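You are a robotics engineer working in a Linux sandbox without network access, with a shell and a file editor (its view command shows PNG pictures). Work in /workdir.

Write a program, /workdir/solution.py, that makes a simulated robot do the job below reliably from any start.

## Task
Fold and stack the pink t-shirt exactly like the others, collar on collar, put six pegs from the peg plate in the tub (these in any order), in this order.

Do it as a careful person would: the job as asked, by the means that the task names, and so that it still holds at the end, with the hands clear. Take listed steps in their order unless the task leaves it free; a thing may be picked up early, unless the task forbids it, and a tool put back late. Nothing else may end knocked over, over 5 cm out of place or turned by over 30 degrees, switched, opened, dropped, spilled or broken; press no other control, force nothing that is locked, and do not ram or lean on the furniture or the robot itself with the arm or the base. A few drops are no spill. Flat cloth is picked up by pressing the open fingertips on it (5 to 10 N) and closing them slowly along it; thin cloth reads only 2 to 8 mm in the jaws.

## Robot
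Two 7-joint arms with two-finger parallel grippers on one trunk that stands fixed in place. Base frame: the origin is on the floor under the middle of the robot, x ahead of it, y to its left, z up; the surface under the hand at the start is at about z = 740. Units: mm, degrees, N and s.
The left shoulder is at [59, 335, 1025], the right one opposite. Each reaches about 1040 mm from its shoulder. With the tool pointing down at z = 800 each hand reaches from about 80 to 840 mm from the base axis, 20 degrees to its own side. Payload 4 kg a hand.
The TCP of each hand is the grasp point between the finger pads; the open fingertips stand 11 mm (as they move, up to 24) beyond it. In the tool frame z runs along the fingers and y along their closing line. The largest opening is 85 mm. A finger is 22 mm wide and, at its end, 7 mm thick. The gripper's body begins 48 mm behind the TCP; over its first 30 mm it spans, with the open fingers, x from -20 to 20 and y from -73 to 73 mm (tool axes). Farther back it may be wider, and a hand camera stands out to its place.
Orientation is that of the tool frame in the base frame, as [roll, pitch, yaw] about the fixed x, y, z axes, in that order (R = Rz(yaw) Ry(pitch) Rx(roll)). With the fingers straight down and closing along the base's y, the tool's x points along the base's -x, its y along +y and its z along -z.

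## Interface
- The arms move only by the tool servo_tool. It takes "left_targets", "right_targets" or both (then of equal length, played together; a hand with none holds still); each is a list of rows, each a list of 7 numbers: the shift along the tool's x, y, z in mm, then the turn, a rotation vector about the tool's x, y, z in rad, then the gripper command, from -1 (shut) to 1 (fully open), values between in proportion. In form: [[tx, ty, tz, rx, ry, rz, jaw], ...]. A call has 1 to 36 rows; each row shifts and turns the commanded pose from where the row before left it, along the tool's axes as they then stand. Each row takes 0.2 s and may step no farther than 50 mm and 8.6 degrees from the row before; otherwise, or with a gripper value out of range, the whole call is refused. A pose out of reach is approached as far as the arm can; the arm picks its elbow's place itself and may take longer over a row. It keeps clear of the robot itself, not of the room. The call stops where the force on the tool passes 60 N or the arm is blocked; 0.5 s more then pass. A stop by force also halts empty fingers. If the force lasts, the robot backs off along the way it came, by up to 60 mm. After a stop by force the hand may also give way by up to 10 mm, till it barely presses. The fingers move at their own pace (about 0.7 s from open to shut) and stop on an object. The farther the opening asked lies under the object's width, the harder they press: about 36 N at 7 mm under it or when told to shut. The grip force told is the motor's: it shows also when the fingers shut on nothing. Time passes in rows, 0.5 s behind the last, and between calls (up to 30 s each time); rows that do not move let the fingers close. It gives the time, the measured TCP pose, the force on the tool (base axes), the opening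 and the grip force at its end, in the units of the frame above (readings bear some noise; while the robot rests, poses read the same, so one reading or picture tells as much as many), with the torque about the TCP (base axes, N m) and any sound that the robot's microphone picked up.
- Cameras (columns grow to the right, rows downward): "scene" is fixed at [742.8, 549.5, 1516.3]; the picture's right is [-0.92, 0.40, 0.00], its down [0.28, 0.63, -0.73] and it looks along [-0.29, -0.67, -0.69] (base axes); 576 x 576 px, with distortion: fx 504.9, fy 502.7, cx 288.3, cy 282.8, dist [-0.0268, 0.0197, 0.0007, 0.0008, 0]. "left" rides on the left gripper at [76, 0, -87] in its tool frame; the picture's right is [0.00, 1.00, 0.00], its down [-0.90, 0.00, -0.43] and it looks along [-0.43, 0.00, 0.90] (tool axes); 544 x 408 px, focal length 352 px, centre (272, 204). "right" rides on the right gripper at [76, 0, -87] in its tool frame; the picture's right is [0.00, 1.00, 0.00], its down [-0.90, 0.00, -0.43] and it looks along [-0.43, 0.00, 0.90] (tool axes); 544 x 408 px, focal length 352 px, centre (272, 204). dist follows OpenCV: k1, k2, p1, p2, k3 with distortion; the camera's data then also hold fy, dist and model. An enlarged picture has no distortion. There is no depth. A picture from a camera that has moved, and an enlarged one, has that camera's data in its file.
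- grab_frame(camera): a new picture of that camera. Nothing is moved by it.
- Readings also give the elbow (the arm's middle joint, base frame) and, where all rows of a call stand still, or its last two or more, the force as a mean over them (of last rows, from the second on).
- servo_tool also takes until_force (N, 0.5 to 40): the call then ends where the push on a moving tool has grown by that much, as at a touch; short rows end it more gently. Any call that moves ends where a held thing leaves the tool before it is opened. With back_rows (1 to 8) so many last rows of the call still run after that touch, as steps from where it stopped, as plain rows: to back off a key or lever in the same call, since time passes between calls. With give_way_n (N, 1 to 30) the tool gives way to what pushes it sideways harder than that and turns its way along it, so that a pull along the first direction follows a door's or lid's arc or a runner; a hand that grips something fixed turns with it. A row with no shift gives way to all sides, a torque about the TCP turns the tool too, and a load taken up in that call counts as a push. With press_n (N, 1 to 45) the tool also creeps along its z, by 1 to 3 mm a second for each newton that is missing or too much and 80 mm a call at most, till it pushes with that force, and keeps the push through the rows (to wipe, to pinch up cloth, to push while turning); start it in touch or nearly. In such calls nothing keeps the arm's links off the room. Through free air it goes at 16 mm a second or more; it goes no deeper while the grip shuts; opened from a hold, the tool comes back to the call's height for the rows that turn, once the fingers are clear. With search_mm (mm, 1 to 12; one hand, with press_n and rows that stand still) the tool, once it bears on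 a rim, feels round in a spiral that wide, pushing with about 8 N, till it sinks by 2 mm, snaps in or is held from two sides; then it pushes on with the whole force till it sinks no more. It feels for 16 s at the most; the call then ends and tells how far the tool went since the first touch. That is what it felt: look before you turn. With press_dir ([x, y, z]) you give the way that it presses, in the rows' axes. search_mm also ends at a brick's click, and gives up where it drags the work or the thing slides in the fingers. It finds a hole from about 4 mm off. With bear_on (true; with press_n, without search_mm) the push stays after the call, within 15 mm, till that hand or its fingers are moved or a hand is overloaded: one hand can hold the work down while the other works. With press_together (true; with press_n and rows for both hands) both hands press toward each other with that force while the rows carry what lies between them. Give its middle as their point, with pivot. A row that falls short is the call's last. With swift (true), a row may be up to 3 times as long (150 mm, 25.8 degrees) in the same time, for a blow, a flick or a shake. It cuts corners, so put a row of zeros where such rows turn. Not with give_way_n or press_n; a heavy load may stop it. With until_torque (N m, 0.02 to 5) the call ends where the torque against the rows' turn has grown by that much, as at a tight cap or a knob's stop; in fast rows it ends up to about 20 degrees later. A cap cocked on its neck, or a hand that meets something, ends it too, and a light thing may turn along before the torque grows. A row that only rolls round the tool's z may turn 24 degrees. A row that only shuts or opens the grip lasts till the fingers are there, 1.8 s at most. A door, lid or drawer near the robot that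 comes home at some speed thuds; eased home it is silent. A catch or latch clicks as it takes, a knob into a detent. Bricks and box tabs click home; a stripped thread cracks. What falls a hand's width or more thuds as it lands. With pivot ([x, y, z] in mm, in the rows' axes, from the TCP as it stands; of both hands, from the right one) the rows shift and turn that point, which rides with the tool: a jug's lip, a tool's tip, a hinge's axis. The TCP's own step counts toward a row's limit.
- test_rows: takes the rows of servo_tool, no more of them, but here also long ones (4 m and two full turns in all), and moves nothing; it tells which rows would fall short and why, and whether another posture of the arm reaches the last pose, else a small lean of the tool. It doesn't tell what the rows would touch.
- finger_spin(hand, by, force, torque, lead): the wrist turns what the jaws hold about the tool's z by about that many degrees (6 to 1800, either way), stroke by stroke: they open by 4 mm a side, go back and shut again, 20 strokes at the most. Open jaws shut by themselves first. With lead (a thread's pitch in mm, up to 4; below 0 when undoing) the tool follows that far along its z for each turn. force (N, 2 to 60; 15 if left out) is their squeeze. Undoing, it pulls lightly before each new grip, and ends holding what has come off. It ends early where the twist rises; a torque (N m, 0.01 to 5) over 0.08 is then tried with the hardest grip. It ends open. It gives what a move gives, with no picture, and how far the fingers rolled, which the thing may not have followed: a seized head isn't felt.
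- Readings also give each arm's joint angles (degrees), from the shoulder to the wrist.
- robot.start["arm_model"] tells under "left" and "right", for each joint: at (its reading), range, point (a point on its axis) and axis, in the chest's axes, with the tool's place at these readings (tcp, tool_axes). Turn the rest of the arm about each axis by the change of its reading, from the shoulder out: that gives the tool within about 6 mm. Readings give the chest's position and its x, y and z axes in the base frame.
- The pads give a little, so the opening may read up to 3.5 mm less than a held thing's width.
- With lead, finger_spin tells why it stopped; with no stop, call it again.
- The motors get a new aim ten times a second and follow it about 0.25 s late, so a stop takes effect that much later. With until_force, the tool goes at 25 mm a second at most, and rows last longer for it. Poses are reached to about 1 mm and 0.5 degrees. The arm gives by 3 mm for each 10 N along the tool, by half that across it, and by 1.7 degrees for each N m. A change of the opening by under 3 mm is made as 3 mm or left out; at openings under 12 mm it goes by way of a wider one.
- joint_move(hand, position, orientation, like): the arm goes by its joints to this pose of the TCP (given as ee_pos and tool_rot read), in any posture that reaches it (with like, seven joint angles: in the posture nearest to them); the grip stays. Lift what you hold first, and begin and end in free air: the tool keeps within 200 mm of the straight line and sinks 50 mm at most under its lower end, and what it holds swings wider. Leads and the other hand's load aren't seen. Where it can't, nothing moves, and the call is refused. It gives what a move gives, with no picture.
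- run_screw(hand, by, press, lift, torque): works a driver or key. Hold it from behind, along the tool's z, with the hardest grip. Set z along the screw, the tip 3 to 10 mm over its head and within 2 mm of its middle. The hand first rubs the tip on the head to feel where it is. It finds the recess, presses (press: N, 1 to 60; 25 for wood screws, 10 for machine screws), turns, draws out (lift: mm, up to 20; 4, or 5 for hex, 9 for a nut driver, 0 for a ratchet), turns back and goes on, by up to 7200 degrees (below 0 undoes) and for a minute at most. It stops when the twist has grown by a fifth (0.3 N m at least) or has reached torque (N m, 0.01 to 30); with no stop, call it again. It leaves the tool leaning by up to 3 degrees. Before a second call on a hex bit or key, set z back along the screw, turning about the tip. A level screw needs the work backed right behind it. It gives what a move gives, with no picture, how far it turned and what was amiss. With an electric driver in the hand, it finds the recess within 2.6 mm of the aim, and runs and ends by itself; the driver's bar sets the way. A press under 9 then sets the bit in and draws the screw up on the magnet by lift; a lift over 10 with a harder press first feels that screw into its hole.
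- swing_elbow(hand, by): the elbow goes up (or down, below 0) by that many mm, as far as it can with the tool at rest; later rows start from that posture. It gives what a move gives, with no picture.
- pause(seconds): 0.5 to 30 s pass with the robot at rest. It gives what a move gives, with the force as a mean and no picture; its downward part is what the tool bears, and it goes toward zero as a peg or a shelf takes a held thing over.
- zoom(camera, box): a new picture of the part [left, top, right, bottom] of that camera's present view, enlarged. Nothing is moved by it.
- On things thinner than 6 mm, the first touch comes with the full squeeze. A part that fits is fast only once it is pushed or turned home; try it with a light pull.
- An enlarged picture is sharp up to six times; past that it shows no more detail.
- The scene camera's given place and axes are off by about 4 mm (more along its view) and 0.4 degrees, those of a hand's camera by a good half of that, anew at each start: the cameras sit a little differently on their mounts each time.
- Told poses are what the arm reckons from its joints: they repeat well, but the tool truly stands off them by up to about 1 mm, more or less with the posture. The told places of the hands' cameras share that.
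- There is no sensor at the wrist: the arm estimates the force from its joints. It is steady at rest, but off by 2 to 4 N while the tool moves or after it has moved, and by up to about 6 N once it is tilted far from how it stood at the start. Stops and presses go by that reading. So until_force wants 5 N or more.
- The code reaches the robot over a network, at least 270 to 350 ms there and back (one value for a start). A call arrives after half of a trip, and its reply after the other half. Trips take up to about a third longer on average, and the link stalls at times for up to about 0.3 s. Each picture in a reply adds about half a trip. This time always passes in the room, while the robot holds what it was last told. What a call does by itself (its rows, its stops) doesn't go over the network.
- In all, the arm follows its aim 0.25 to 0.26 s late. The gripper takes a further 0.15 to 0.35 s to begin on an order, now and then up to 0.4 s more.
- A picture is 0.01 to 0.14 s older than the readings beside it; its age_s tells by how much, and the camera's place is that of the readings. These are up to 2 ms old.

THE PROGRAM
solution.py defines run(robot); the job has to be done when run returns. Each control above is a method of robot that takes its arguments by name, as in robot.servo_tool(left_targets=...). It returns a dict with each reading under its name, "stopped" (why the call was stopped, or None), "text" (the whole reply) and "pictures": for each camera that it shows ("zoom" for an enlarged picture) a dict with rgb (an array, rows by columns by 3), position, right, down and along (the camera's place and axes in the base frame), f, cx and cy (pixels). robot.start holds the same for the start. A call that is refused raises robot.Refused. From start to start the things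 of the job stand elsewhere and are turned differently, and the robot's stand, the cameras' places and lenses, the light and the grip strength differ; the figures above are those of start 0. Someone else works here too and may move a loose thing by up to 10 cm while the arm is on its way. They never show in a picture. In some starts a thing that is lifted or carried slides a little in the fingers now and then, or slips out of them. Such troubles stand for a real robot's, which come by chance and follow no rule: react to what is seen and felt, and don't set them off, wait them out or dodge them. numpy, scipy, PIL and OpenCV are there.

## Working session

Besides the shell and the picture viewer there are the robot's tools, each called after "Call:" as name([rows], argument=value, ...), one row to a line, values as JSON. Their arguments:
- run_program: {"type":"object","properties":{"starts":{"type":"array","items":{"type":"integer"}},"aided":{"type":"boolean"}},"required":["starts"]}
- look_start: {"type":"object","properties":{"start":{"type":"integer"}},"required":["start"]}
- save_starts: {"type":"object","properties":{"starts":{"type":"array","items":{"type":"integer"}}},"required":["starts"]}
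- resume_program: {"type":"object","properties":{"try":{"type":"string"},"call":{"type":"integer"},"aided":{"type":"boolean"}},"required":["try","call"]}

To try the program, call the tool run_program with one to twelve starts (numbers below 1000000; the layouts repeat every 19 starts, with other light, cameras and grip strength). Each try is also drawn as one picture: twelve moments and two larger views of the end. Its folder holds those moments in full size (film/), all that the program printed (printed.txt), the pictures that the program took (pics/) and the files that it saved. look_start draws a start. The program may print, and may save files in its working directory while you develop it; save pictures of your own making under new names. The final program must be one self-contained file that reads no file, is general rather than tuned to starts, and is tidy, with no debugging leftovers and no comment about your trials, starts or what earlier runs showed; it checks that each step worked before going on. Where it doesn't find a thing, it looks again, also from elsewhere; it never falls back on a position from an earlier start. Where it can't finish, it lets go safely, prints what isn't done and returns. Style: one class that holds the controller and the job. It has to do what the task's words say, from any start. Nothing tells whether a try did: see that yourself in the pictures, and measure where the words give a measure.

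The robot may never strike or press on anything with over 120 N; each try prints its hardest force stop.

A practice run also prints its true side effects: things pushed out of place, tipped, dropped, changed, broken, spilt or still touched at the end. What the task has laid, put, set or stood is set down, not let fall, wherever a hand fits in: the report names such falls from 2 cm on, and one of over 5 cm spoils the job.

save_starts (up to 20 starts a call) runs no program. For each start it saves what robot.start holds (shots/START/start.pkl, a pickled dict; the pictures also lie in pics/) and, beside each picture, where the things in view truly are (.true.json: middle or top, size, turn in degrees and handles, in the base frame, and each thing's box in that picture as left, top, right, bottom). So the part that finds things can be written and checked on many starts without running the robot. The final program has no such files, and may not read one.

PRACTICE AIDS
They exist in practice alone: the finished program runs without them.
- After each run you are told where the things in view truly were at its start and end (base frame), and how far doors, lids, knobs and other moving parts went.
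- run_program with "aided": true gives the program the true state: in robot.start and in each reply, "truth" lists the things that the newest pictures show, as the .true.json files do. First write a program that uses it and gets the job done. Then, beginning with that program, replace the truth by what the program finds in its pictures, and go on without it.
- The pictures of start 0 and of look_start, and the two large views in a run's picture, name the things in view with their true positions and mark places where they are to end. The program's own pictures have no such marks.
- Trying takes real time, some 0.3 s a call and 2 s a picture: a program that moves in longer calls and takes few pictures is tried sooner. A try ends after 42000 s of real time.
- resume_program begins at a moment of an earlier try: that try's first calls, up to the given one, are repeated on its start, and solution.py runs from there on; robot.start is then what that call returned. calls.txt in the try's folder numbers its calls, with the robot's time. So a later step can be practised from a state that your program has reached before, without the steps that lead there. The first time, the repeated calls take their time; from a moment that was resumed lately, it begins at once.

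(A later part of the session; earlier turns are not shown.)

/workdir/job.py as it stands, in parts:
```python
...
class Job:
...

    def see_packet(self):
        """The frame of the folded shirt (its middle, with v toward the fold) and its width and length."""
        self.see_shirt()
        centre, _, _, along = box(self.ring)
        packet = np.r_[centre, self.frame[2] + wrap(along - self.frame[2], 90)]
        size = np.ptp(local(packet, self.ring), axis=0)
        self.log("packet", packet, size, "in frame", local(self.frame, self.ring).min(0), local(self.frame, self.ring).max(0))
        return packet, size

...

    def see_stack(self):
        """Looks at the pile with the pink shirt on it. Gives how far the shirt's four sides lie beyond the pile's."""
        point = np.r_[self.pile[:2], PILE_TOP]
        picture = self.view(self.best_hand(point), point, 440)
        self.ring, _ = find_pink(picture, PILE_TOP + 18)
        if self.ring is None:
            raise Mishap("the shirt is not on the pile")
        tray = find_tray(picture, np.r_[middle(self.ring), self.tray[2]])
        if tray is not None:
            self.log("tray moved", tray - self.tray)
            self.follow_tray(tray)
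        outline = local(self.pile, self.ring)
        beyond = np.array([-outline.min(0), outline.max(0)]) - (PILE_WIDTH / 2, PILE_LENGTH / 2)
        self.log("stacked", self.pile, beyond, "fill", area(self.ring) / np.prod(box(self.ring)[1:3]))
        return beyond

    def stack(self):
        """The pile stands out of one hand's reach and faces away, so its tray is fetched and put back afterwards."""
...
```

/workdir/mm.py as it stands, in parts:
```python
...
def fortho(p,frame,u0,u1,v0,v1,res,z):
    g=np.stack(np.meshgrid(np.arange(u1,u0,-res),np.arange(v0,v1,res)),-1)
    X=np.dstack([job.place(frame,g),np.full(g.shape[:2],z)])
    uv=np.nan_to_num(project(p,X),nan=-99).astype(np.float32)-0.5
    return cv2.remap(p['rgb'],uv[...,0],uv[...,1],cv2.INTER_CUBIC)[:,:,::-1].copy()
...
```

```bash
cd /workdir; cat mm.py; ls runs/019_start213/*.pkl | xargs -n1 basename | head -24 | tr '\n' ' '; PER=1 B='(-270,270,-30,470)' python3 mm.py 019 'see_shirt,fold_hem_corner,fold_sleeve,stack:1' 2.6 209 211 212 213 214 217
```

```text
# mm.py RUN patterns res [starts]  -> tmp/v.png ; ortho in plan frame (pile frame for pictures aimed at the pile); scene zooms raw
import sys,glob,os,re,fnmatch
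from vis import *
import job
def fortho(p,frame,u0,u1,v0,v1,res,z):
    g=np.stack(np.meshgrid(np.arange(u1,u0,-res),np.arange(v0,v1,res)),-1)
    X=np.dstack([job.place(frame,g),np.full(g.shape[:2],z)])
    uv=np.nan_to_num(project(p,X),nan=-99).astype(np.float32)-0.5
    return cv2.remap(p['rgb'],uv[...,0],uv[...,1],cv2.INTER_CUBIC)[:,:,::-1].copy()
def tile(f,res,B=(-270,270,-50,490)):
    d=pickle.load(open(f,'rb')); p=d['pic']; H=int(np.ceil((B[3]-B[2])/res))
    if p['rgb'].shape[:2]!=(408,544) or p['f']>420:
        return cv2.resize(p['rgb'][:,:,::-1],(H,H),interpolation=cv2.INTER_AREA)
    c=np.array(p['position'])+np.array(p['along'])*(760-p['position'][2])/p['along'][2]
    if d['pile'] is not None and np.hypot(*(c[:2]-d['pile'][:2]))<170:
        fr=d['pile']+[0,0,180]; r=340/H; im=fortho(p,fr,-170,170,-170,170-1e-6,r,797)
        cv2.rectangle(im,(int((170-94.5)/r),int((170-114.5)/r)),(int((170+94.5)/r),int((170+114.5)/r)),(0,255,0),1); return im
    return fortho(p,d['plan'],*B,res,746)
if __name__=='__main__':
    run,pat,res=sys.argv[1],sys.argv[2].split(','),float(sys.argv[3]); rows=[]
    only=[int(a) for a in sys.argv[4:]]; per=int(os.environ.get('PER',1)); B=eval(os.environ.get('B','(-270,270,-50,490)'))
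    for r in sorted(glob.glob(f'runs/{run}_start*'),key=lambda r:int(r.split('start')[1])):
        s=int(r.split('start')[1]); ims=[]
        if only and s not in only: continue
        for q in pat:
            q,_,ix=q.partition(':'); fs=sorted(glob.glob(f'{r}/p*{q}*.pkl'))
            if ix: fs=fs[int(ix):][:1] if abs(int(ix))<=len(fs) else []
            for f in fs:
                im=tile(f,res,B); cv2.putText(im,f'{s} '+os.path.basename(f)[1:-4][:12],(2,12),0,.4,(0,255,255),1); ims.append(im)
        if ims: H=min(i.shape[0] for i in ims); rows.append(np.hstack([i[:H] for i in ims]))
    W=max(r.shape[1] for r in rows); H=max(r.shape[0] for r in rows); rows=[np.pad(r,((0,H-r.shape[0]),(0,W-r.shape[1]),(0,0))) for r in rows]
    while len(rows)%per: rows.append(0*rows[0])
    cv2.imwrite('tmp/v.png',np.vstack([np.hstack(rows[i:i+per]) for i in range(0,len(rows),per)]))
p00_survey.pkl p01_survey.pkl p02_survey.pkl p03_survey.pkl p04_survey.pkl p05_draw_out_heap.pkl p06_see_shirt.pkl p07_see_shirt.pkl p08_see_shirt.pkl p09_fold_hem_corner.pkl p10_fold_sleeve.pkl p11_fold_hem_corner.pkl p12_fold_sleeve.pkl p13_stack.pkl p14_stack.pkl p15_stack.pkl p16_stack.pkl p17_stack.pkl p18_stack.pkl p19_do_pegs.pkl p20_do_pegs.pkl p21_do_pegs.pkl p22_do_pegs.pkl p23_do_pegs.pkl xargs: basename: terminated by signal 13
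```

View /workdir/tmp/v.png

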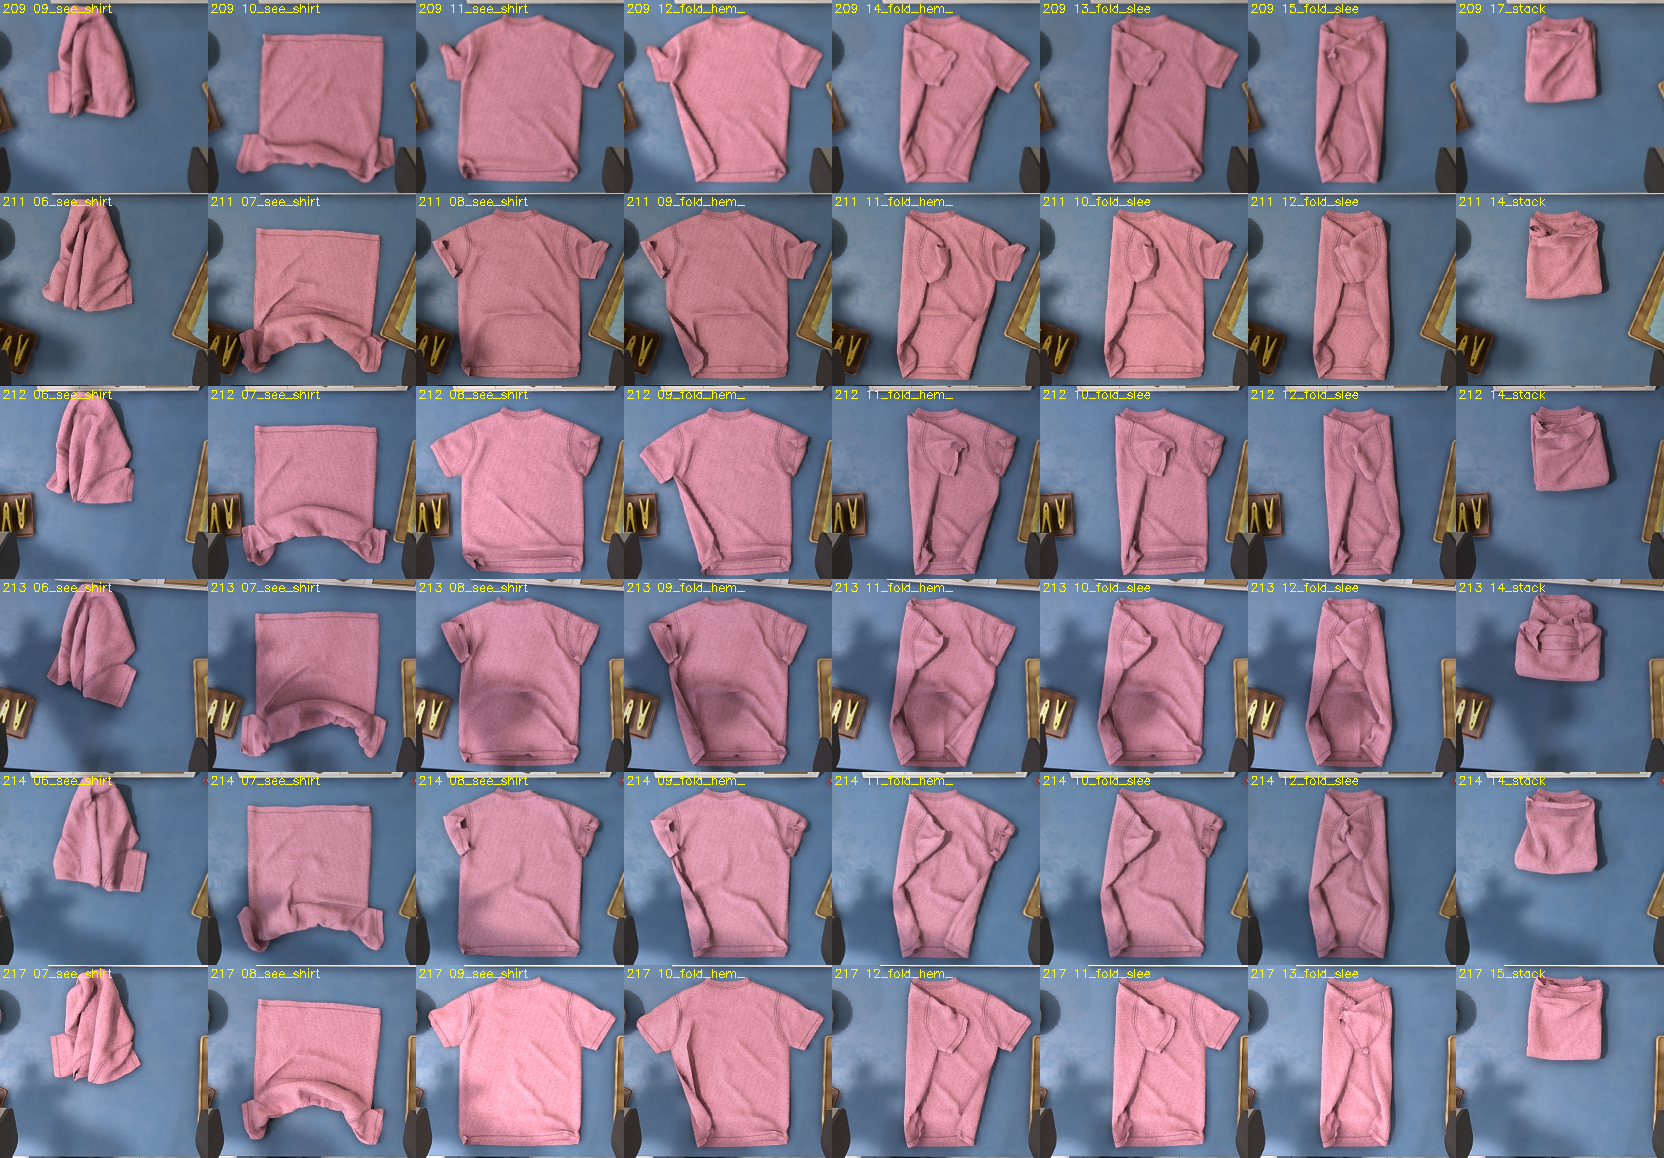

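```bash
cd /workdir; for s in 209 210 211 212 213 214 217 219 224 226; do echo == $s; grep "^> \(hem tip\|sleeve tip\|edges\|track\)" runs/019_start$s/log.txt | cut -c3-120 | sed 's/ tip//;s/edges/E/;s/track/T/' | tr '\n' ' ' | sed 's/ hem/\nhem/'; echo; done; PER=2 B='(-270,270,-30,470)' python3 mm.py 019 'see_shirt:2,fold_hem_corner:0,fold_sleeve:0' 1.6 211 213 214 219 224 226
```

```text
== 209
hem [149 427] -47 held 125 403 T [-0.65 0.03 -0.08] E [161 219 182 129 96] sleeve [223 99] held 192 109 line 86 T [0.00 0.00 0.00] E [96 98 99 96 91]
hem [-148 416] 61 held -118 400 T [-0.18 -0.05 -0.08] E [177 234 192 118 94] sleeve [-234 119] held -203 125 line 81 T [0.00 0.10 -0.06] E [80 82 81 80 75] 
== 210
hem [154 435] -37 held 132 409 T [-3 0.15 0.42] E [160 240 210 113 89] sleeve [240 144] held 199 142 line 86 
== 211
hem [137 427] -47 held 109 407 T [-0.55 0.12 -0.18] E [196 215 159 144 108] sleeve [224 93] held 174 101 line 86 T [-0.00 0.00 -0.00] E [80 86 89 96 96]
hem [-156 429] 50 held -127 411 T [-2 -2 -0.03] E [180 227 159 134 108] sleeve [-233 97] held -202 103 line 87 T [0.11 -0.06 -0.09] E [92 94 100 104 102] 
== 212
hem [144 409] -51 held 118 386 T [-2 1.29 0.17] E [170 236 201 117 84] sleeve [236 134] held 205 139 line 86 T [0.48 -0.55 -0.17] E [85 84 78 69 63]
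hem [-155 427] 45 held -131 403 T [0.52 -0.65 -0.09] E [190 193 159 139 112] sleeve [-198 83] held -167 89 line 89 T [-0.53 -0.48 -0.11] E [91 99 108 121 112] 
== 213
hem [138 427] -46 held 113 405 T [-0.38 -0.04 -0.13] E [192 188 147 128 102] sleeve [200 82] held 169 88 line 86 T [0.64 -0.74 -0.18] E [81 89 97 108 99]
hem [-151 428] 46 held -120 412 T [-1.06 -0.15 -0.02] E [204 198 162 138 106] sleeve [-209 80] held -178 86 line 84 T [-0.27 -0.53 -0.07] E [82 92 101 112 104] 
== 214
hem [142 431] -45 held 118 406 T [-0.87 -0.06 -0.11] E [179 192 148 116 93] sleeve [199 92] held 167 90 line 86 T [-0.01 -0.10 -0.01] E [80 92 99 109 91]
hem [-158 426] 52 held -131 406 T [-0.79 -0.40 -0.00] E [179 198 160 122 101] sleeve [-203 99] held -172 104 line 83 T [0.79 0.07 0.00] E [85 90 96 101 97] 
== 217
hem [146 436] -38 held 126 409 T [-1.38 -0.26 0.11] E [178 241 200 120 94] sleeve [240 120] held 204 117 line 86 T [0.48 -0.36 -0.15] E [73 75 79 81 83]
hem [-153 430] 50 held -127 408 T [-0.03 -0.00 -0.01] E [188 245 201 132 109] sleeve [-245 114] held -214 120 line 92 T [0.00 0.00 0.00] E [102 103 103 104 101] 
== 219
hem [143 436] -31 held 134 404 T [-5 2 1.17] E [166 236 198 117 83] sleeve [236 143] held 205 149 line 86 T [-0.07 0.02 -0.02] E [89 83 81 77 70]
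hem [-152 427] 57 held -123 399 T [0.08 0.03 -0.03] E [153 216 163 140 108] sleeve [-215 109] held -184 115 line 88 T [-0.14 -0.62 -0.09] E [92 92 96 96 91] 
== 224
hem [153 426] -55 held 126 405 T [-2 1.29 0.31] E [180 219 162 126 99] sleeve [224 105] held 187 111 line 86 T [0.12 -0.73 -0.00] E [89 91 91 91 90]
hem [-149 422] 47 held -123 400 T [0.09 -0.54 -0.16] E [173 234 191 120 97] sleeve [-234 123] held -197 124 line 84 T [-0.08 0.06 -0.04] E [90 90 89 92 90] 
== 226
hem [145 427] -36 held 123 402 T [-0.95 -0.04 -0.01] E [182 212 171 134 106] sleeve [216 104] held 186 110 line 86 T [-0.16 -0.71 -0.18] E [99 101 103 101 100]
hem [-155 419] 62 held -127 400 T [-0.07 -0.06 -0.03] E [177 238 197 117 89] sleeve [-238 123] held -207 129 line 79 T [0.31 -0.35 -0.03] E [78 78 78 80 78] 
```

View /workdir/tmp/v.png

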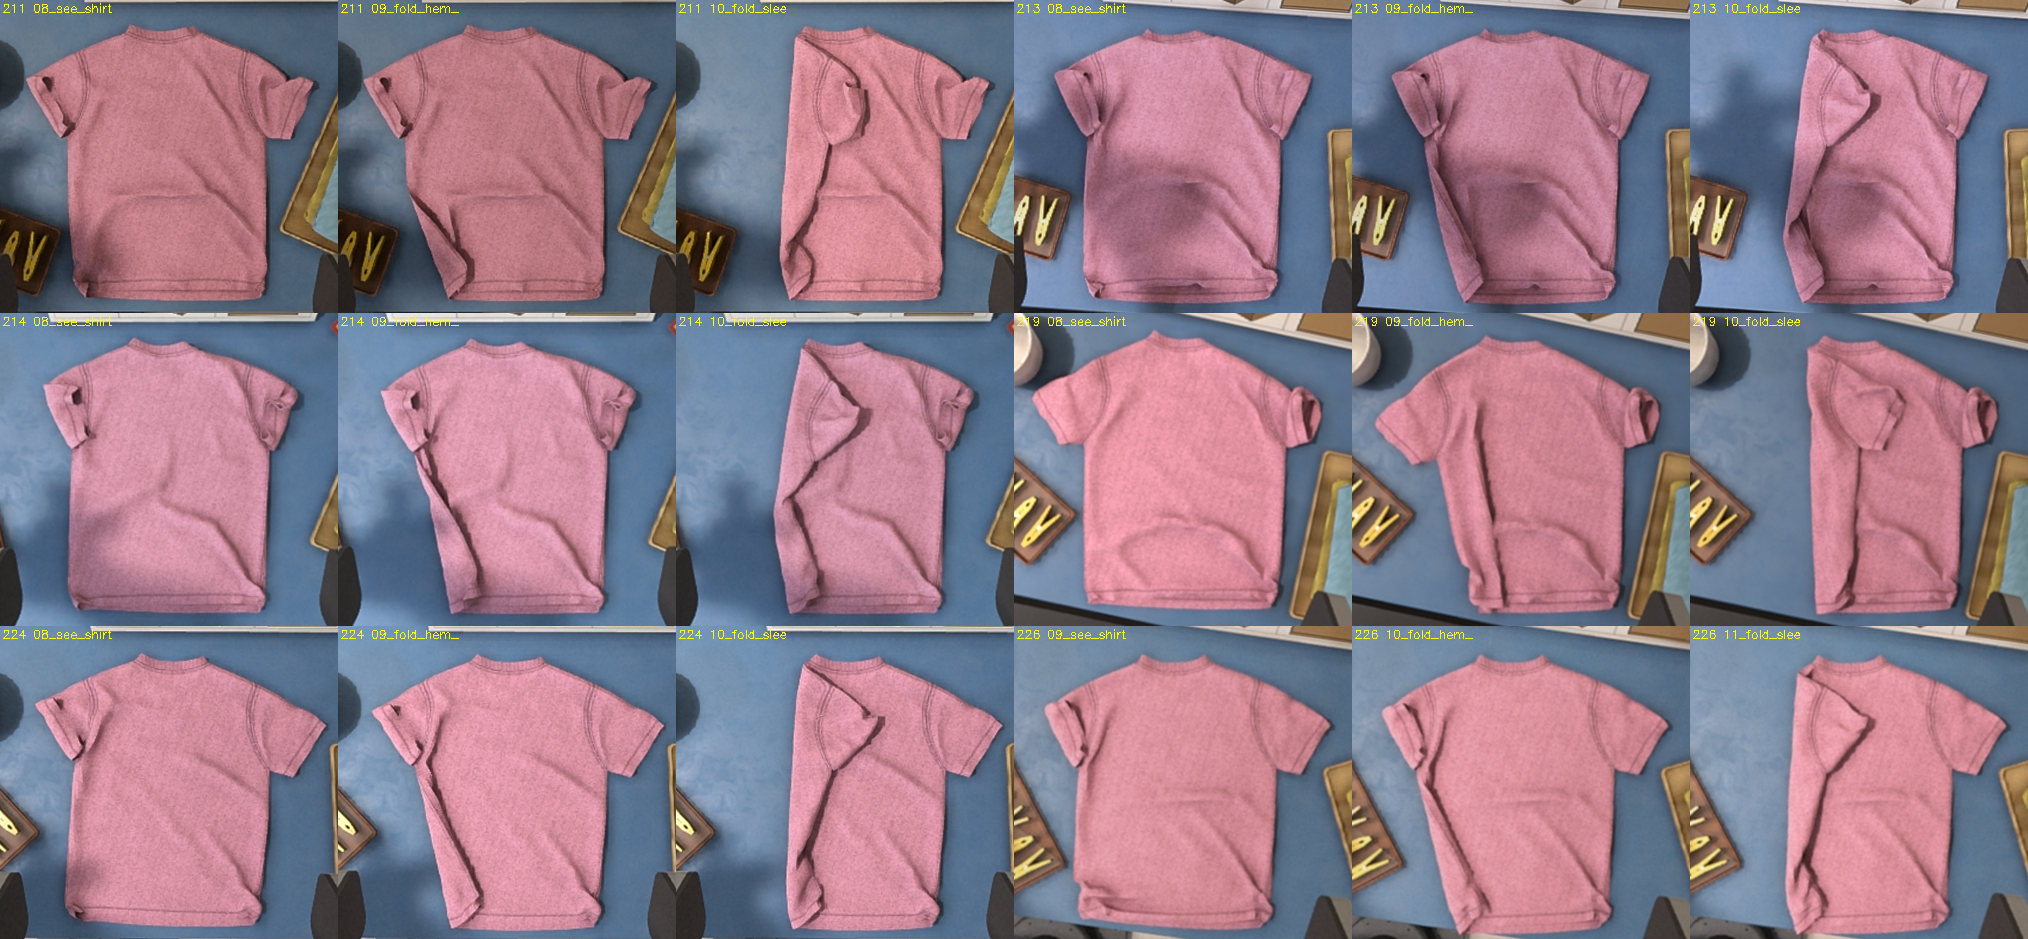

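```bash
cd /workdir; ls runs/019_start217/film; python3 - <<'E'
import sys,glob; sys.path.insert(0,'/workdir')
from mm import *
rows=[]
for s in (209,211,212,217,224,226):
    r=f'runs/019_start{s}'; D=[pickle.load(open(f,'rb')) for f in sorted(glob.glob(r+'/p*stack.pkl'))]
    st=[d for d in D if 'see_stack' in d['stage']]; pk=[d for d in D if 'see_packet' in d['stage']]
    a=fortho(pk[-1]['pic'],pk[-1]['frame'],-130,130,-30,260,0.8,760)
    ims=[a]
    for d in st[:1]:
        im=fortho(d['pic'],d['pile']+[0,0,180],-130,130,-145,145,0.8,800); cv2.rectangle(im,(44,38),(280,324),(0,255,0),1); ims.append(im)
    H=min(i.shape[0] for i in ims); col=np.vstack([i[:H] for i in ims]); cv2.putText(col,str(s),(2,14),0,.5,(0,255,255),1); rows.append(col)
cv2.imwrite('tmp/v.png',np.hstack(rows))
E
```

```text
00_0s.png
01_28s.png
02_57s.png
03_81s.png
04_111s.png
05_138s.png
06_168s.png
07_216s.png
08_272s.png
09_348s.png
10_432s.png
11_509s.png
```

View /workdir/tmp/v.png

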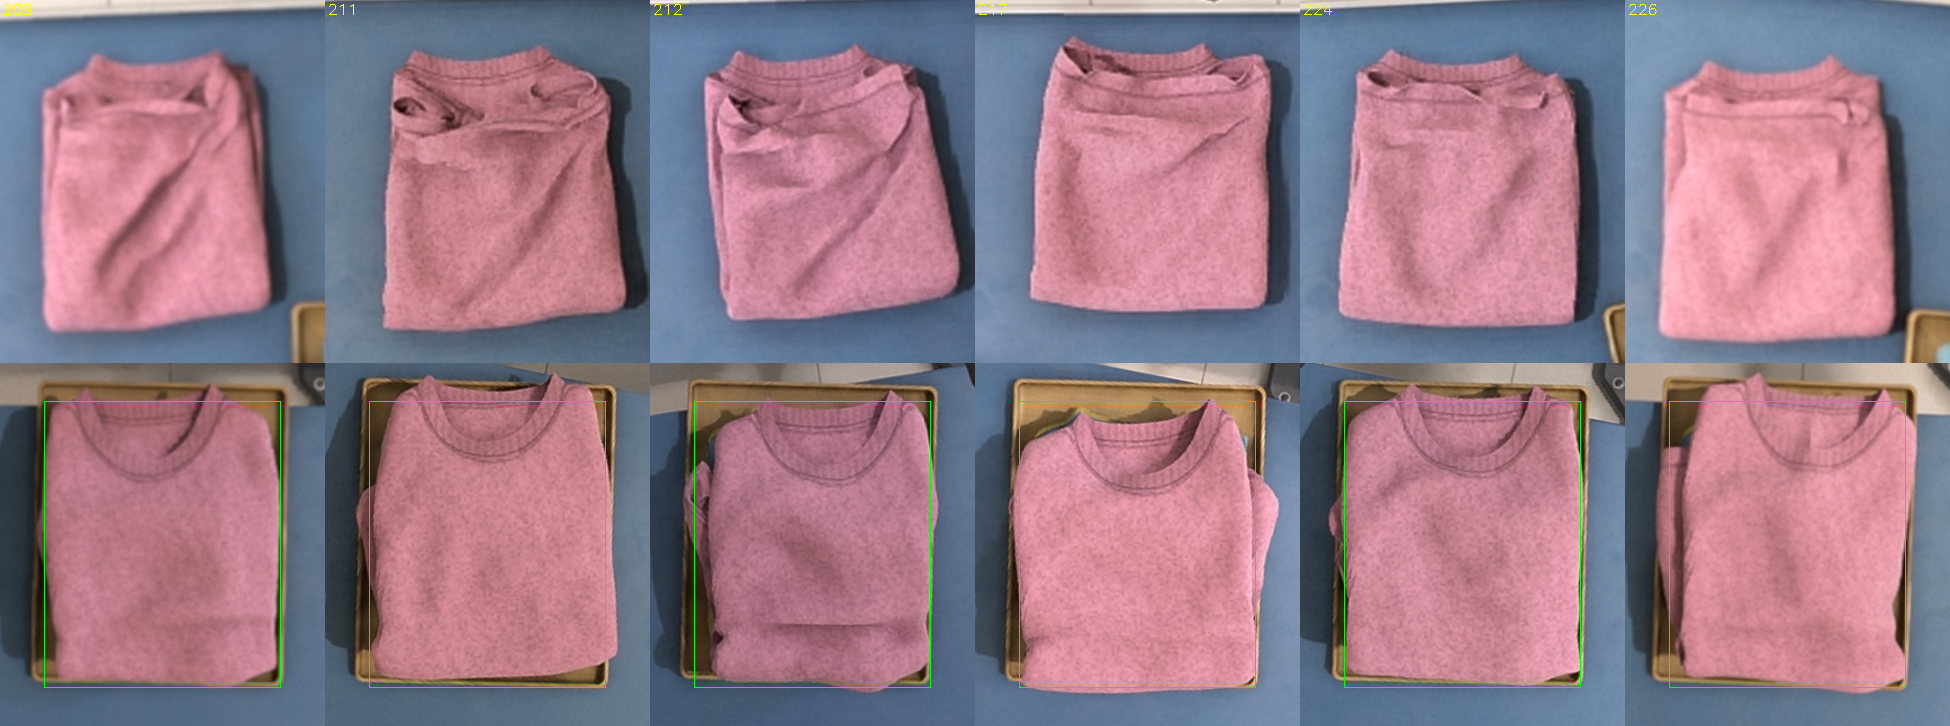

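View /workdir/runs/019_start224/film.png

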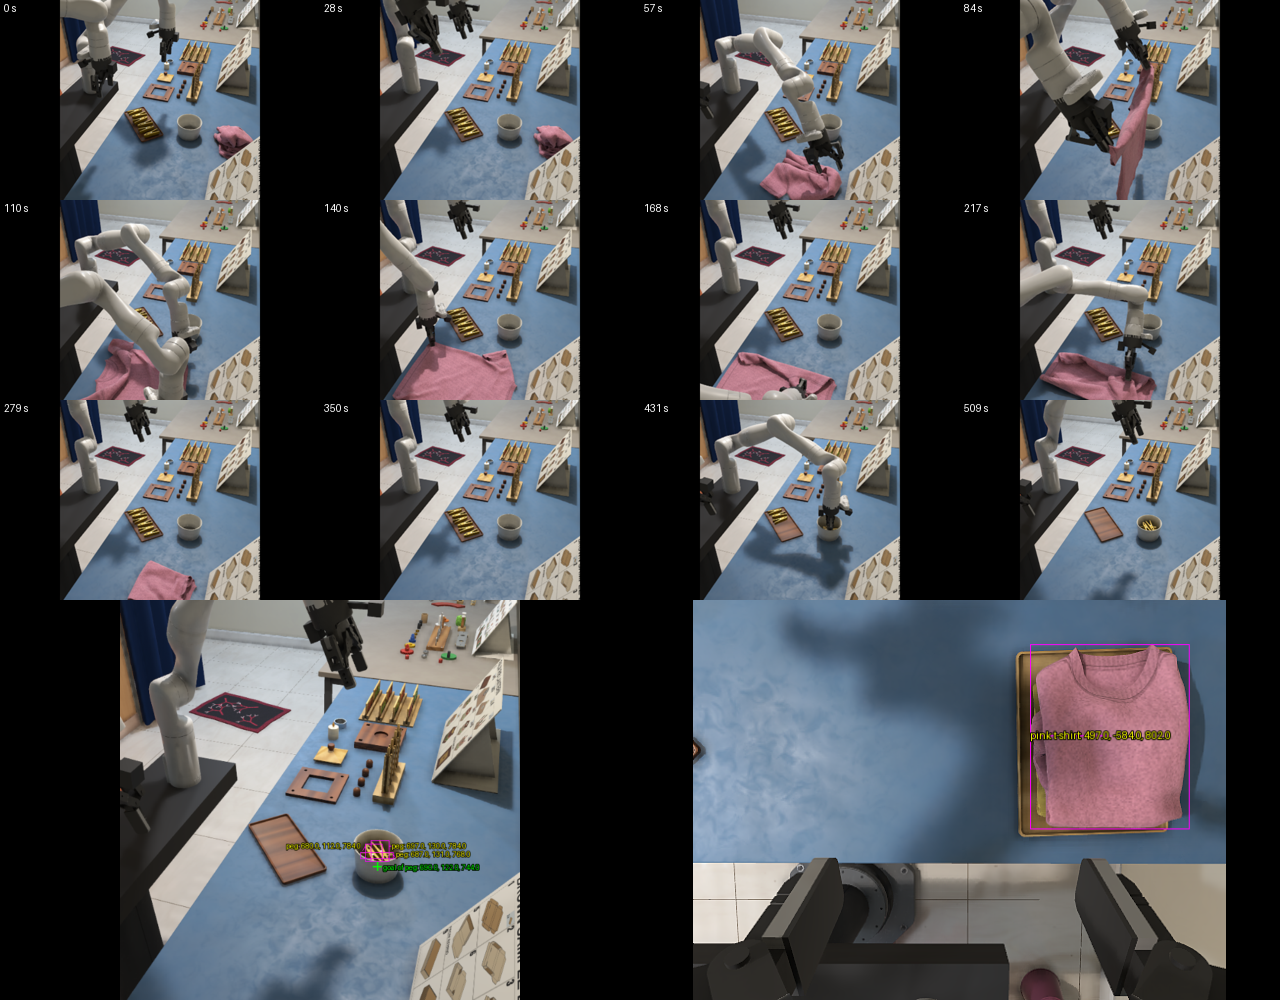

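```bash
cd /workdir; grep -h "MISHAP" runs/019*/log.txt; grep -h "^> peg \[" runs/01[6-9]*/log.txt | awk '{print $NF}' | sort -n | tail -4 | tr '\n' ' '; grep -h "^> tub" runs/01[6-9]*/log.txt | awk '{print $4}' | sort -n | tail -4 | tr '\n' ' '; for s in 215 220; do grep "^>" runs/019_start$s/log.txt | cut -c1-120; done; PER=1 B='(-330,330,-50,490)' python3 mm.py 019 'see_shirt' 2 215 220
```

```text
8 8 8 9 425] 425] 426] 428] > K {}
> plan [836 -444 188] right pile [585 -813 -13]
> spread 359 [0.50 -0.60 1.00] [-1.30 2 1.10]
> hem width 312
> spread 284 [-0.80 -6 -0.10] [-0.60 7 1.20]
> K {}
> plan [740 -500 196] right pile [467 -904 25]
> spread 247 [2 -2 -1.00] [-1.30 4 1.20]
> hem width 303
> spread 284 [1.30 -4 0.20] [-2 6 0.70]
> fit [-17 -10 -2] 13 12 14
> spread 400 [2 0.70 -0.60] [-0.30 1.40 -0.10]
> hem width 303
> spread 284 [2 -3 -1.00] [-0.20 5 0.30]
```

View /workdir/tmp/v.png

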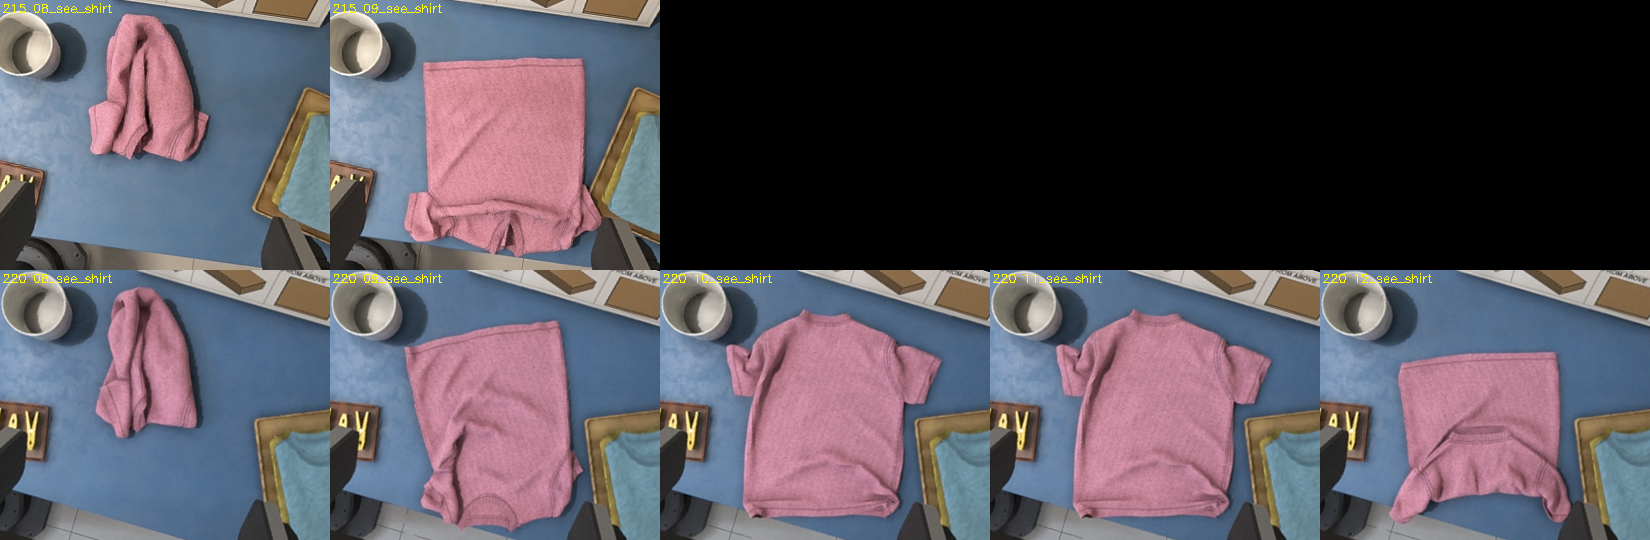

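```bash
cd /workdir; for s in 213 219 224; do echo == $s; grep "fold_in_h\|> half\|transfer" runs/019_start$s/log.txt | cut -c1-220; done; cat tmp/dry2.py; grep -c "straighte" runs/019*/log.txt | tr '\n' ' '; grep -h "row [0-9]" runs/019*/log.txt | grep -v "force on the tool changed" | grep -v "start220" | cut -c17-60,120-300 | sed 's/  */ /g' | head -40
```

```text
== 213
 79 3090 t226.8 se fold_in_h.pinch_nea.pinch |l 251 -4 851 F 1 0 0 o40.0 J 8 -44 -39 92 |r 262 -166 846 F -1 0 -2 o40.3 J 113 95 56 48 
 80 3108 t230.2 se fold_in_h.pinch_nea.pinch |l 251 -4 787 F 1 -1 0 o40.0 J 6 -49 -41 100 |r 262 -166 782 F -1 1 -2 o40.3 J 113 108 68 49 
 81 3184 t233.5 se fold_in_h.pinch_nea.pinch |l 260 -5 769 F 0 1 18 o4.7 J 5 -48 -37 100 |r 271 -164 766 F -2 0 22 o4.7 J 113 110 69 52 
> half [[61 377] [-69 376]] [[65 104] [-65 104]] draw 0
 82 3303 t237.6 se fold_in_h            |l 523 12 785 F 0 0 1 o3.6 J 2 -34 -29 108 |r 534 -148 779 F -2 1 0 o3.9 J 125 100 72 61 
 83 3396 t241.1 se fold_in_h.let_go     |l 560 14 844 F 0 1 -1 o34.3 J 6 -25 -31 106 |r 570 -147 838 F -2 0 -2 o34.1 J 128 92 64 62 
104 3520 t294.6 se stack.transfer.pinch_nea.pinch |l 439 22 849 F 0 1 0 o46.0 J 28 8 -59 118 |r 440 -150 850 F 0 -1 -1 o46.0 J 5 -12 -17 -92 
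105 3542 t298.0 se stack.transfer.pinch_nea.pinch |l 439 22 785 F 1 0 1 o46.0 J 23 2 -69 131 |r 439 -150 788 F -1 0 1 o46.0 J 5 -13 -18 -88 
106 3859 t307.0 se stack.transfer.pinch_nea.pinch |l 445 23 773 F 3 0 18 o8.1 J 22 0 -74 138 |r 444 -151 772 F 1 1 16 o7.5 J 4 -14 -19 -86 
> transfer [[77 92] [-78 93]] turn 11
107 4058 t313.5 se stack.transfer       |l 236 -397 1053 F 2 0 -1 o7.5 J 85 23 -22 13 |r 271 -568 1056 F 0 1 -1 o7.3 J -40 19 -9 -18 
108 4184 t317.0 se stack.transfer       |l 486 -344 818 F -1 0 1 o7.5 J 40 -5 -49 59 |r 524 -514 822 F -3 1 1 o6.8 J -13 15 -4 -55 
109 4264 t320.0 se stack.transfer.let_go |l 495 -336 875 F -1 0 0 o32.5 J 39 -4 -47 55 |r 536 -518 880 F -1 0 1 o32.0 J -14 15 -5 -54 
== 219
 80 3124 t231.0 se fold_in_h.pinch_nea.pinch |l 237 126 847 F 0 0 1 o40.0 J 18 -38 23 -165 |r 234 6 849 F 3 1 2 o40.0 J 13 -38 -66 120 
 81 3146 t234.4 se fold_in_h.pinch_nea.pinch |l 238 127 784 F -1 0 2 o40.0 J 36 -16 29 -169 |r 234 6 786 F 2 1 2 o40.0 J 4 -56 -54 116 
 82 3243 t238.1 se fold_in_h.pinch_nea.pinch |l 249 125 768 F 0 1 23 o5.3 J 41 -8 21 -159 |r 246 8 768 F 5 1 16 o4.4 J 3 -55 -50 116 
> half [[45 390] [-60 416]] [[50 93] [-55 67]] draw 0
 83 3360 t242.4 se fold_in_h            |l 528 185 786 F 2 -1 0 o3.9 J 42 21 36 -154 |r 576 76 783 F 0 1 3 o3.7 J 9 -32 -42 122 
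 84 3455 t245.8 se fold_in_h.let_go     |l 565 192 846 F 2 1 -2 o34.0 J 29 8 33 -144 |r 612 81 842 F 0 1 1 o34.5 J 18 -16 -46 118 
106 3577 t299.3 se stack.transfer.pinch_nea.pinch |l 415 176 848 F -1 -1 1 o46.5 J -20 -26 -45 116 |r 439 45 846 F 1 2 0 o46.0 J 40 6 -27 -94 
107 3596 t302.7 se stack.transfer.pinch_nea.pinch |l 415 175 786 F -1 -1 1 o46.5 J -25 -35 -49 125 |r 439 45 783 F 2 2 2 o46.0 J 38 4 -30 -89 
108 3717 t306.7 se stack.transfer.pinch_nea.pinch |l 417 176 771 F 2 3 24 o8.5 J -28 -40 -48 126 |r 443 47 772 F 1 0 19 o8.7 J 37 2 -31 -88 
> transfer [[57 93] [-58 96]] turn -12
109 3927 t312.0 se stack.transfer       |l 239 -148 1051 F -1 -3 1 o7.6 J 34 -33 -7 28 |r 235 -282 1052 F 0 2 2 o8.1 J 25 24 -8 -90 
110 4084 t315.6 se stack.transfer       |l 497 -146 818 F -2 -2 3 o7.6 J 18 -36 -9 59 |r 494 -278 817 F 0 3 0 o8.1 J 11 28 -31 -68 
111 4164 t317.7 se stack.transfer.let_go |l 508 -139 877 F -1 0 1 o32.4 J 19 -37 -10 56 |r 505 -284 877 F 3 2 -1 o32.0 J 10 29 -30 -70 
== 224
 79 3186 t231.7 se fold_in_h.pinch_nea.pinch |l 360 -131 849 F 0 3 -1 o40.0 J 23 -32 -5 53 |r 357 -260 849 F -1 0 0 o40.0 J 22 32 -44 -47 
 80 3203 t235.0 se fold_in_h.pinch_nea.pinch |l 360 -130 786 F 1 3 -1 o40.0 J 24 -31 -3 54 |r 357 -260 786 F 0 0 0 o40.0 J 14 23 -62 -29 
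 81 3284 t238.5 se fold_in_h.pinch_nea.pinch |l 373 -132 770 F 3 3 11 o4.8 J 24 -30 -2 55 |r 368 -261 769 F 0 0 16 o4.0 J 10 19 -68 -23 
> half [[55 419] [-56 416]] [[56 64] [-56 67]] draw 0
 82 3397 t242.7 se fold_in_h            |l 714 -148 784 F 1 1 -1 o4.4 J 21 -22 6 64 |r 703 -278 786 F 0 1 0 o4.0 J 7 16 -70 -31 
 83 3452 t245.9 se fold_in_h.let_go     |l 750 -151 842 F 2 0 -5 o34.4 J 21 -23 6 64 |r 740 -280 846 F 0 0 0 o34.0 J 11 24 -59 -47 
104 3598 t302.4 se stack.transfer.pinch_nea.pinch |l 579 -129 849 F 0 1 -2 o46.4 J 20 -21 -13 72 |r 566 -276 850 F -1 -1 1 o46.0 J -6 -4 -18 -80 
105 3657 t306.4 se stack.transfer.pinch_nea.pinch |l 578 -128 785 F 2 4 -2 o46.4 J 20 -20 -14 76 |r 566 -277 787 F 1 0 0 o46.0 J -7 -5 -19 -77 
106 3804 t310.0 se stack.transfer.pinch_nea.pinch |l 584 -128 773 F 2 2 10 o7.6 J 20 -21 -14 78 |r 569 -278 772 F -1 -1 13 o6.8 J -7 -5 -20 -75 
> transfer [[66 92] [-65 91]] turn 16
107 4014 t316.3 se stack.transfer       |l 283 -406 1051 F 4 2 -2 o7.2 J 70 -3 -1 7 |r 310 -555 1055 F 1 1 0 o6.4 J -43 8 -10 -26 
108 4159 t319.9 se stack.transfer       |l 531 -353 817 F -1 2 0 o7.2 J 31 -34 -24 59 |r 561 -503 823 F -2 0 1 o6.4 J -17 7 -4 -58 
109 4265 t323.6 se stack.transfer.let_go |l 541 -345 873 F 1 3 -3 o32.0 J 31 -33 -23 55 |r 573 -508 881 F -1 0 -1 o32.4 J -15 8 -3 -58 
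import sys,os; sys.path.insert(0,'/workdir')
from fake import *; from devjob import *; import devjob
SPH=np.array([(0,0,10,15),(0,0,-30,28),(0,0,-80,40),(0,0,-140,45),(0,0,-220,48),(0,0,-310,55),(80,0,-90,28)],float)
def body(h,p):
    ax=tool_axes(p); pts=[np.r_[p[:3]+ax@s[:3],s[3]] for s in SPH]; w=p[:3]-310*ax[:,2]; a=w-SHOULDER[h]; d=np.clip(norm(a),110,734); l=a/norm(a); up=np.array([0,0,1])-l[2]*l; up/=norm(up)
    t=(d*d+421**2-314**2)/(2*d); e=SHOULDER[h]+t*l+np.sqrt(max(421**2-t*t,0))*up
    pts+=[np.r_[w+(e-w)*k,50] for k in(.33,.66,1)]+[np.r_[e+(SHOULDER[h]-e)*k,55] for k in(.25,.5,.75,1)]; return np.array(pts)
class D(Dev):
    syn=None; worst={}
    def see_shirt(s): s.ring=resample(place(s.frame,s.syn),1.)
    def see_pile(s):
        if s.syn is None: Dev.see_pile(s)
    def see_stack(s): pass
    def peek(s,*a): pass
    def straighten(s,*a): pass
    def plan_tray(s,*a): s.way=Dev.plan_tray(s,*a); s.home=s.tray; return s.way
    def move(s,routes,*a,**k):
        routes={h:r if isinstance(r,list) else [r] for h,r in routes.items()}; st='.'.join(x[:6] for x in stage()[:1]+stage()[1:][-1:]); last=dict(s.aim)
        if s.syn is not None:
          for i in range(max(map(len,routes.values()))):
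            nxt=dict(last)
            for h,r in routes.items(): g=r[min(i,len(r)-1)]; nxt[h]=g[0] if isinstance(g,tuple) else g
            for t in(.25,.5,.75,1):
                P={h:last[h]+(nxt[h]-last[h])*t for h in HANDS}; A,B=(body(h,P[h]) for h in HANDS)
                gap=(norm(A[:,None,:3]-B[None,:,:3])-A[:,None,3]-B[None,:,3]).min(); w=s.worst.setdefault(st,[999,0,0,0])
                w[0]=min(w[0],gap); w[1]=max(w[1],*(strain(h,P[h]) for h in HANDS)); w[2]=max(w[2],*(abs(P[h][3]-outward(h,P[h])) for h in HANDS)); w[3]=max(w[3],*(norm(P[h][4:6]) for h in routes))
            last=nxt
        return Dev.move(s,routes,*a,**k)
ims=[]
for st in map(int,sys.argv[1:] or range(19)):
    os.makedirs(f'/tmp/fake_start{st}',exist_ok=True); os.chdir(f'/tmp/fake_start{st}'); os.system('rm -f *'); f=Fake(st); d=D(f); d.worst={}
    so=sys.stdout; sys.stdout=open('/dev/null','w')
    d.survey(); d.frame=d.plan+[-6,-4,-1]
    d.syn=SHIRT; d.see_shirt(); d.track=lambda *a:None
    home=lambda:d.alone(d.folder,d.pose(d.folder,d.spot(0,190),0,85,(25,0),np.array([76,0,-87])+680*np.array([-0.35,0,0.937])),d.spot(0,190))
    home()
    for side in(1,-1):
        for fn in(lambda:d.fold_hem_corner(side,86),lambda:d.fold_sleeve(side,86,240)):
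            try: fn()
            except Miss: pass
            home()
    d.syn=[(-88,5),(88,5),(80,437),(-80,437)]; d.see_shirt()
    d.fold_in_half(); d.syn=[(-97,5),(97,5),(97,232),(-97,232)]; d.stack(); sys.stdout=so
    L=open('log.txt').read().split('\n')
    print(st,d.folder[0],d.plan,*[l[7:].split('grip')[-1].replace('0.00','0') for l in L if l.startswith(('> tray [','> laid'))],[l for l in L if l.startswith('> half')][0][-8:],'|',*(f'{k[-14:]}:g{v[0]:.0f},s{v[1]:.0f},t{v[2]:.0f},l{v[3]:.0f}' for k,v in d.worst.items() if v[0]<15 or v[1]>8 or v[2]>142 or v[3]>80))
    im=np.dstack([d.table*200]*3).astype(np.uint8); px=lambda p:np.rint((np.asarray(p)[...,:2]-MAP_ORIGIN)/MAP_CELL).astype(np.int32)[...,::-1].copy()
    for fr,c in zip([d.home,*d.way],[(0,150,0),(255,150,0),(255,150,0),(0,0,255)]): cv2.polylines(im,[px(place(fr,TRAY))],True,c,1); cv2.circle(im,tuple(map(int,px(place(fr,(0,135))))),3,c,-1)
    cv2.polylines(im,[px(d.ring)],True,(255,0,255),1)
    for h in HANDS: cv2.circle(im,tuple(map(int,px(SHOULDER[h]))),5,(0,255,255),-1)
    y0=int((-1100+f.off[1]+1500)/4); im=im[:230,y0:y0+300][::-1,::-1].copy(); cv2.putText(im,str(st),(2,12),0,.5,(0,255,0),1); ims.append(im)
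while len(ims)%5: ims.append(0*ims[0])
cv2.imwrite('/workdir/tmp/v.png',np.vstack([np.hstack(ims[i:i+5]) for i in range(0,len(ims),5)]))
runs/019_start209/log.txt:2 runs/019_start210/log.txt:1 runs/019_start211/log.txt:4 runs/019_start212/log.txt:2 runs/019_start213/log.txt:2 runs/019_start214/log.txt:2 runs/019_start215/log.txt:0 runs/019_start217/log.txt:4 runs/019_start219/log.txt:4 runs/019_start220/log.txt:0 runs/019_start224/log.txt:2 runs/019_start226/log.txt:0 se fold_slee.carry_ove |r 599 -344 789 F 2 oint 1, 6 at its end (1 is at the shoulder); short by 16.0 mm and 2.0 degrees)
se fold_slee.carry_ove.let_go |r 598 -346 79 3: joint 1, 6 at its end (1 is at the shoulder); short by 8.0 mm and 0.0 degrees)
se fold_slee.carry_ove.let_go |r 598 -346 81 1: joint 1, 6 at its end (1 is at the shoulder); short by 10.0 mm and 0.0 degrees)
se fold_slee.carry_ove.let_go |r 598 -348 82 1: joint 1, 6 at its end (1 is at the shoulder); short by 26.0 mm and 1.0 degrees)
se fold_slee.carry_ove.track.see_shirt.alone2 F 1 1 3 o28.0 J -175 -108 -85 86 right hand o:row 2 (row 2: joint 1, 6 at its end (1 is at the shoulder); short by 48.0 mm and 0.0 degrees)
se turn_over.lay_with_ |l 481 -344 827 F 2 9 -48 14 stopped in row 17 (left hand): the held thing left the tool; the commanded pose is now the measured 
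se turn_over.lay_with_.let_go |l 290 -464 825 J -24 56 -46 60 left hand ou:row 4 (row 4: the arm would meet the other arm; short by 6.0 mm and 0.0 degrees)
se see_shirt.alone |l 290 -464 826 F 0 24 57 -43 58 left hand ou:row 1 (row 1: the arm would meet the other arm; short by 29.0 mm and 1.0 degrees)
se see_shirt.alone |l 290 -464 828 F 1 24 57 -42 57 left hand ou:row 1 (row 1: the arm would meet the other arm; short by 29.0 mm and 1.0 degrees)
se see_shirt.alone |l 290 -464 830 F 0 24 58 -41 57 left hand ou:row 1 (row 1: the arm would meet the other arm; short by 27.0 mm and 1.0 degrees)
se see_shirt.alone |l 290 -465 832 F 2 24 58 -41 56 left hand ou:row 1 (row 1: the arm would meet the other arm; short by 27.0 mm and 1.0 degrees)
se see_shirt.alone |l 290 -465 833 F 2 4 58 -41 56 left hand ou:row 1 (row 1: the arm would meet the other arm; short by 26.0 mm and 1.0 degrees)
se see_shirt.alone |l 290 -465 834 F 2 24 58 -41 56 left hand ou:row 1 (row 1: the arm would meet the other arm; short by 26.0 mm and 1.0 degrees)
se see_shirt.alone |l 290 -465 833 F 2 23 59 -41 57 left hand ou:row 1 (row 1: the arm would meet the other arm; short by 27.0 mm and 1.0 degrees)
se see_shirt.alone |l 290 -465 833 F 2 23 59 -41 57 left hand ou:row 1 (row 1: the arm would meet the other arm; short by 27.0 mm and 1.0 degrees)
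se see_shirt.alone |l 290 -465 835 F 1 23 59 -41 57 left hand ou:row 1 (row 1: the arm would meet the other arm; short by 26.0 mm and 1.0 degrees)
```

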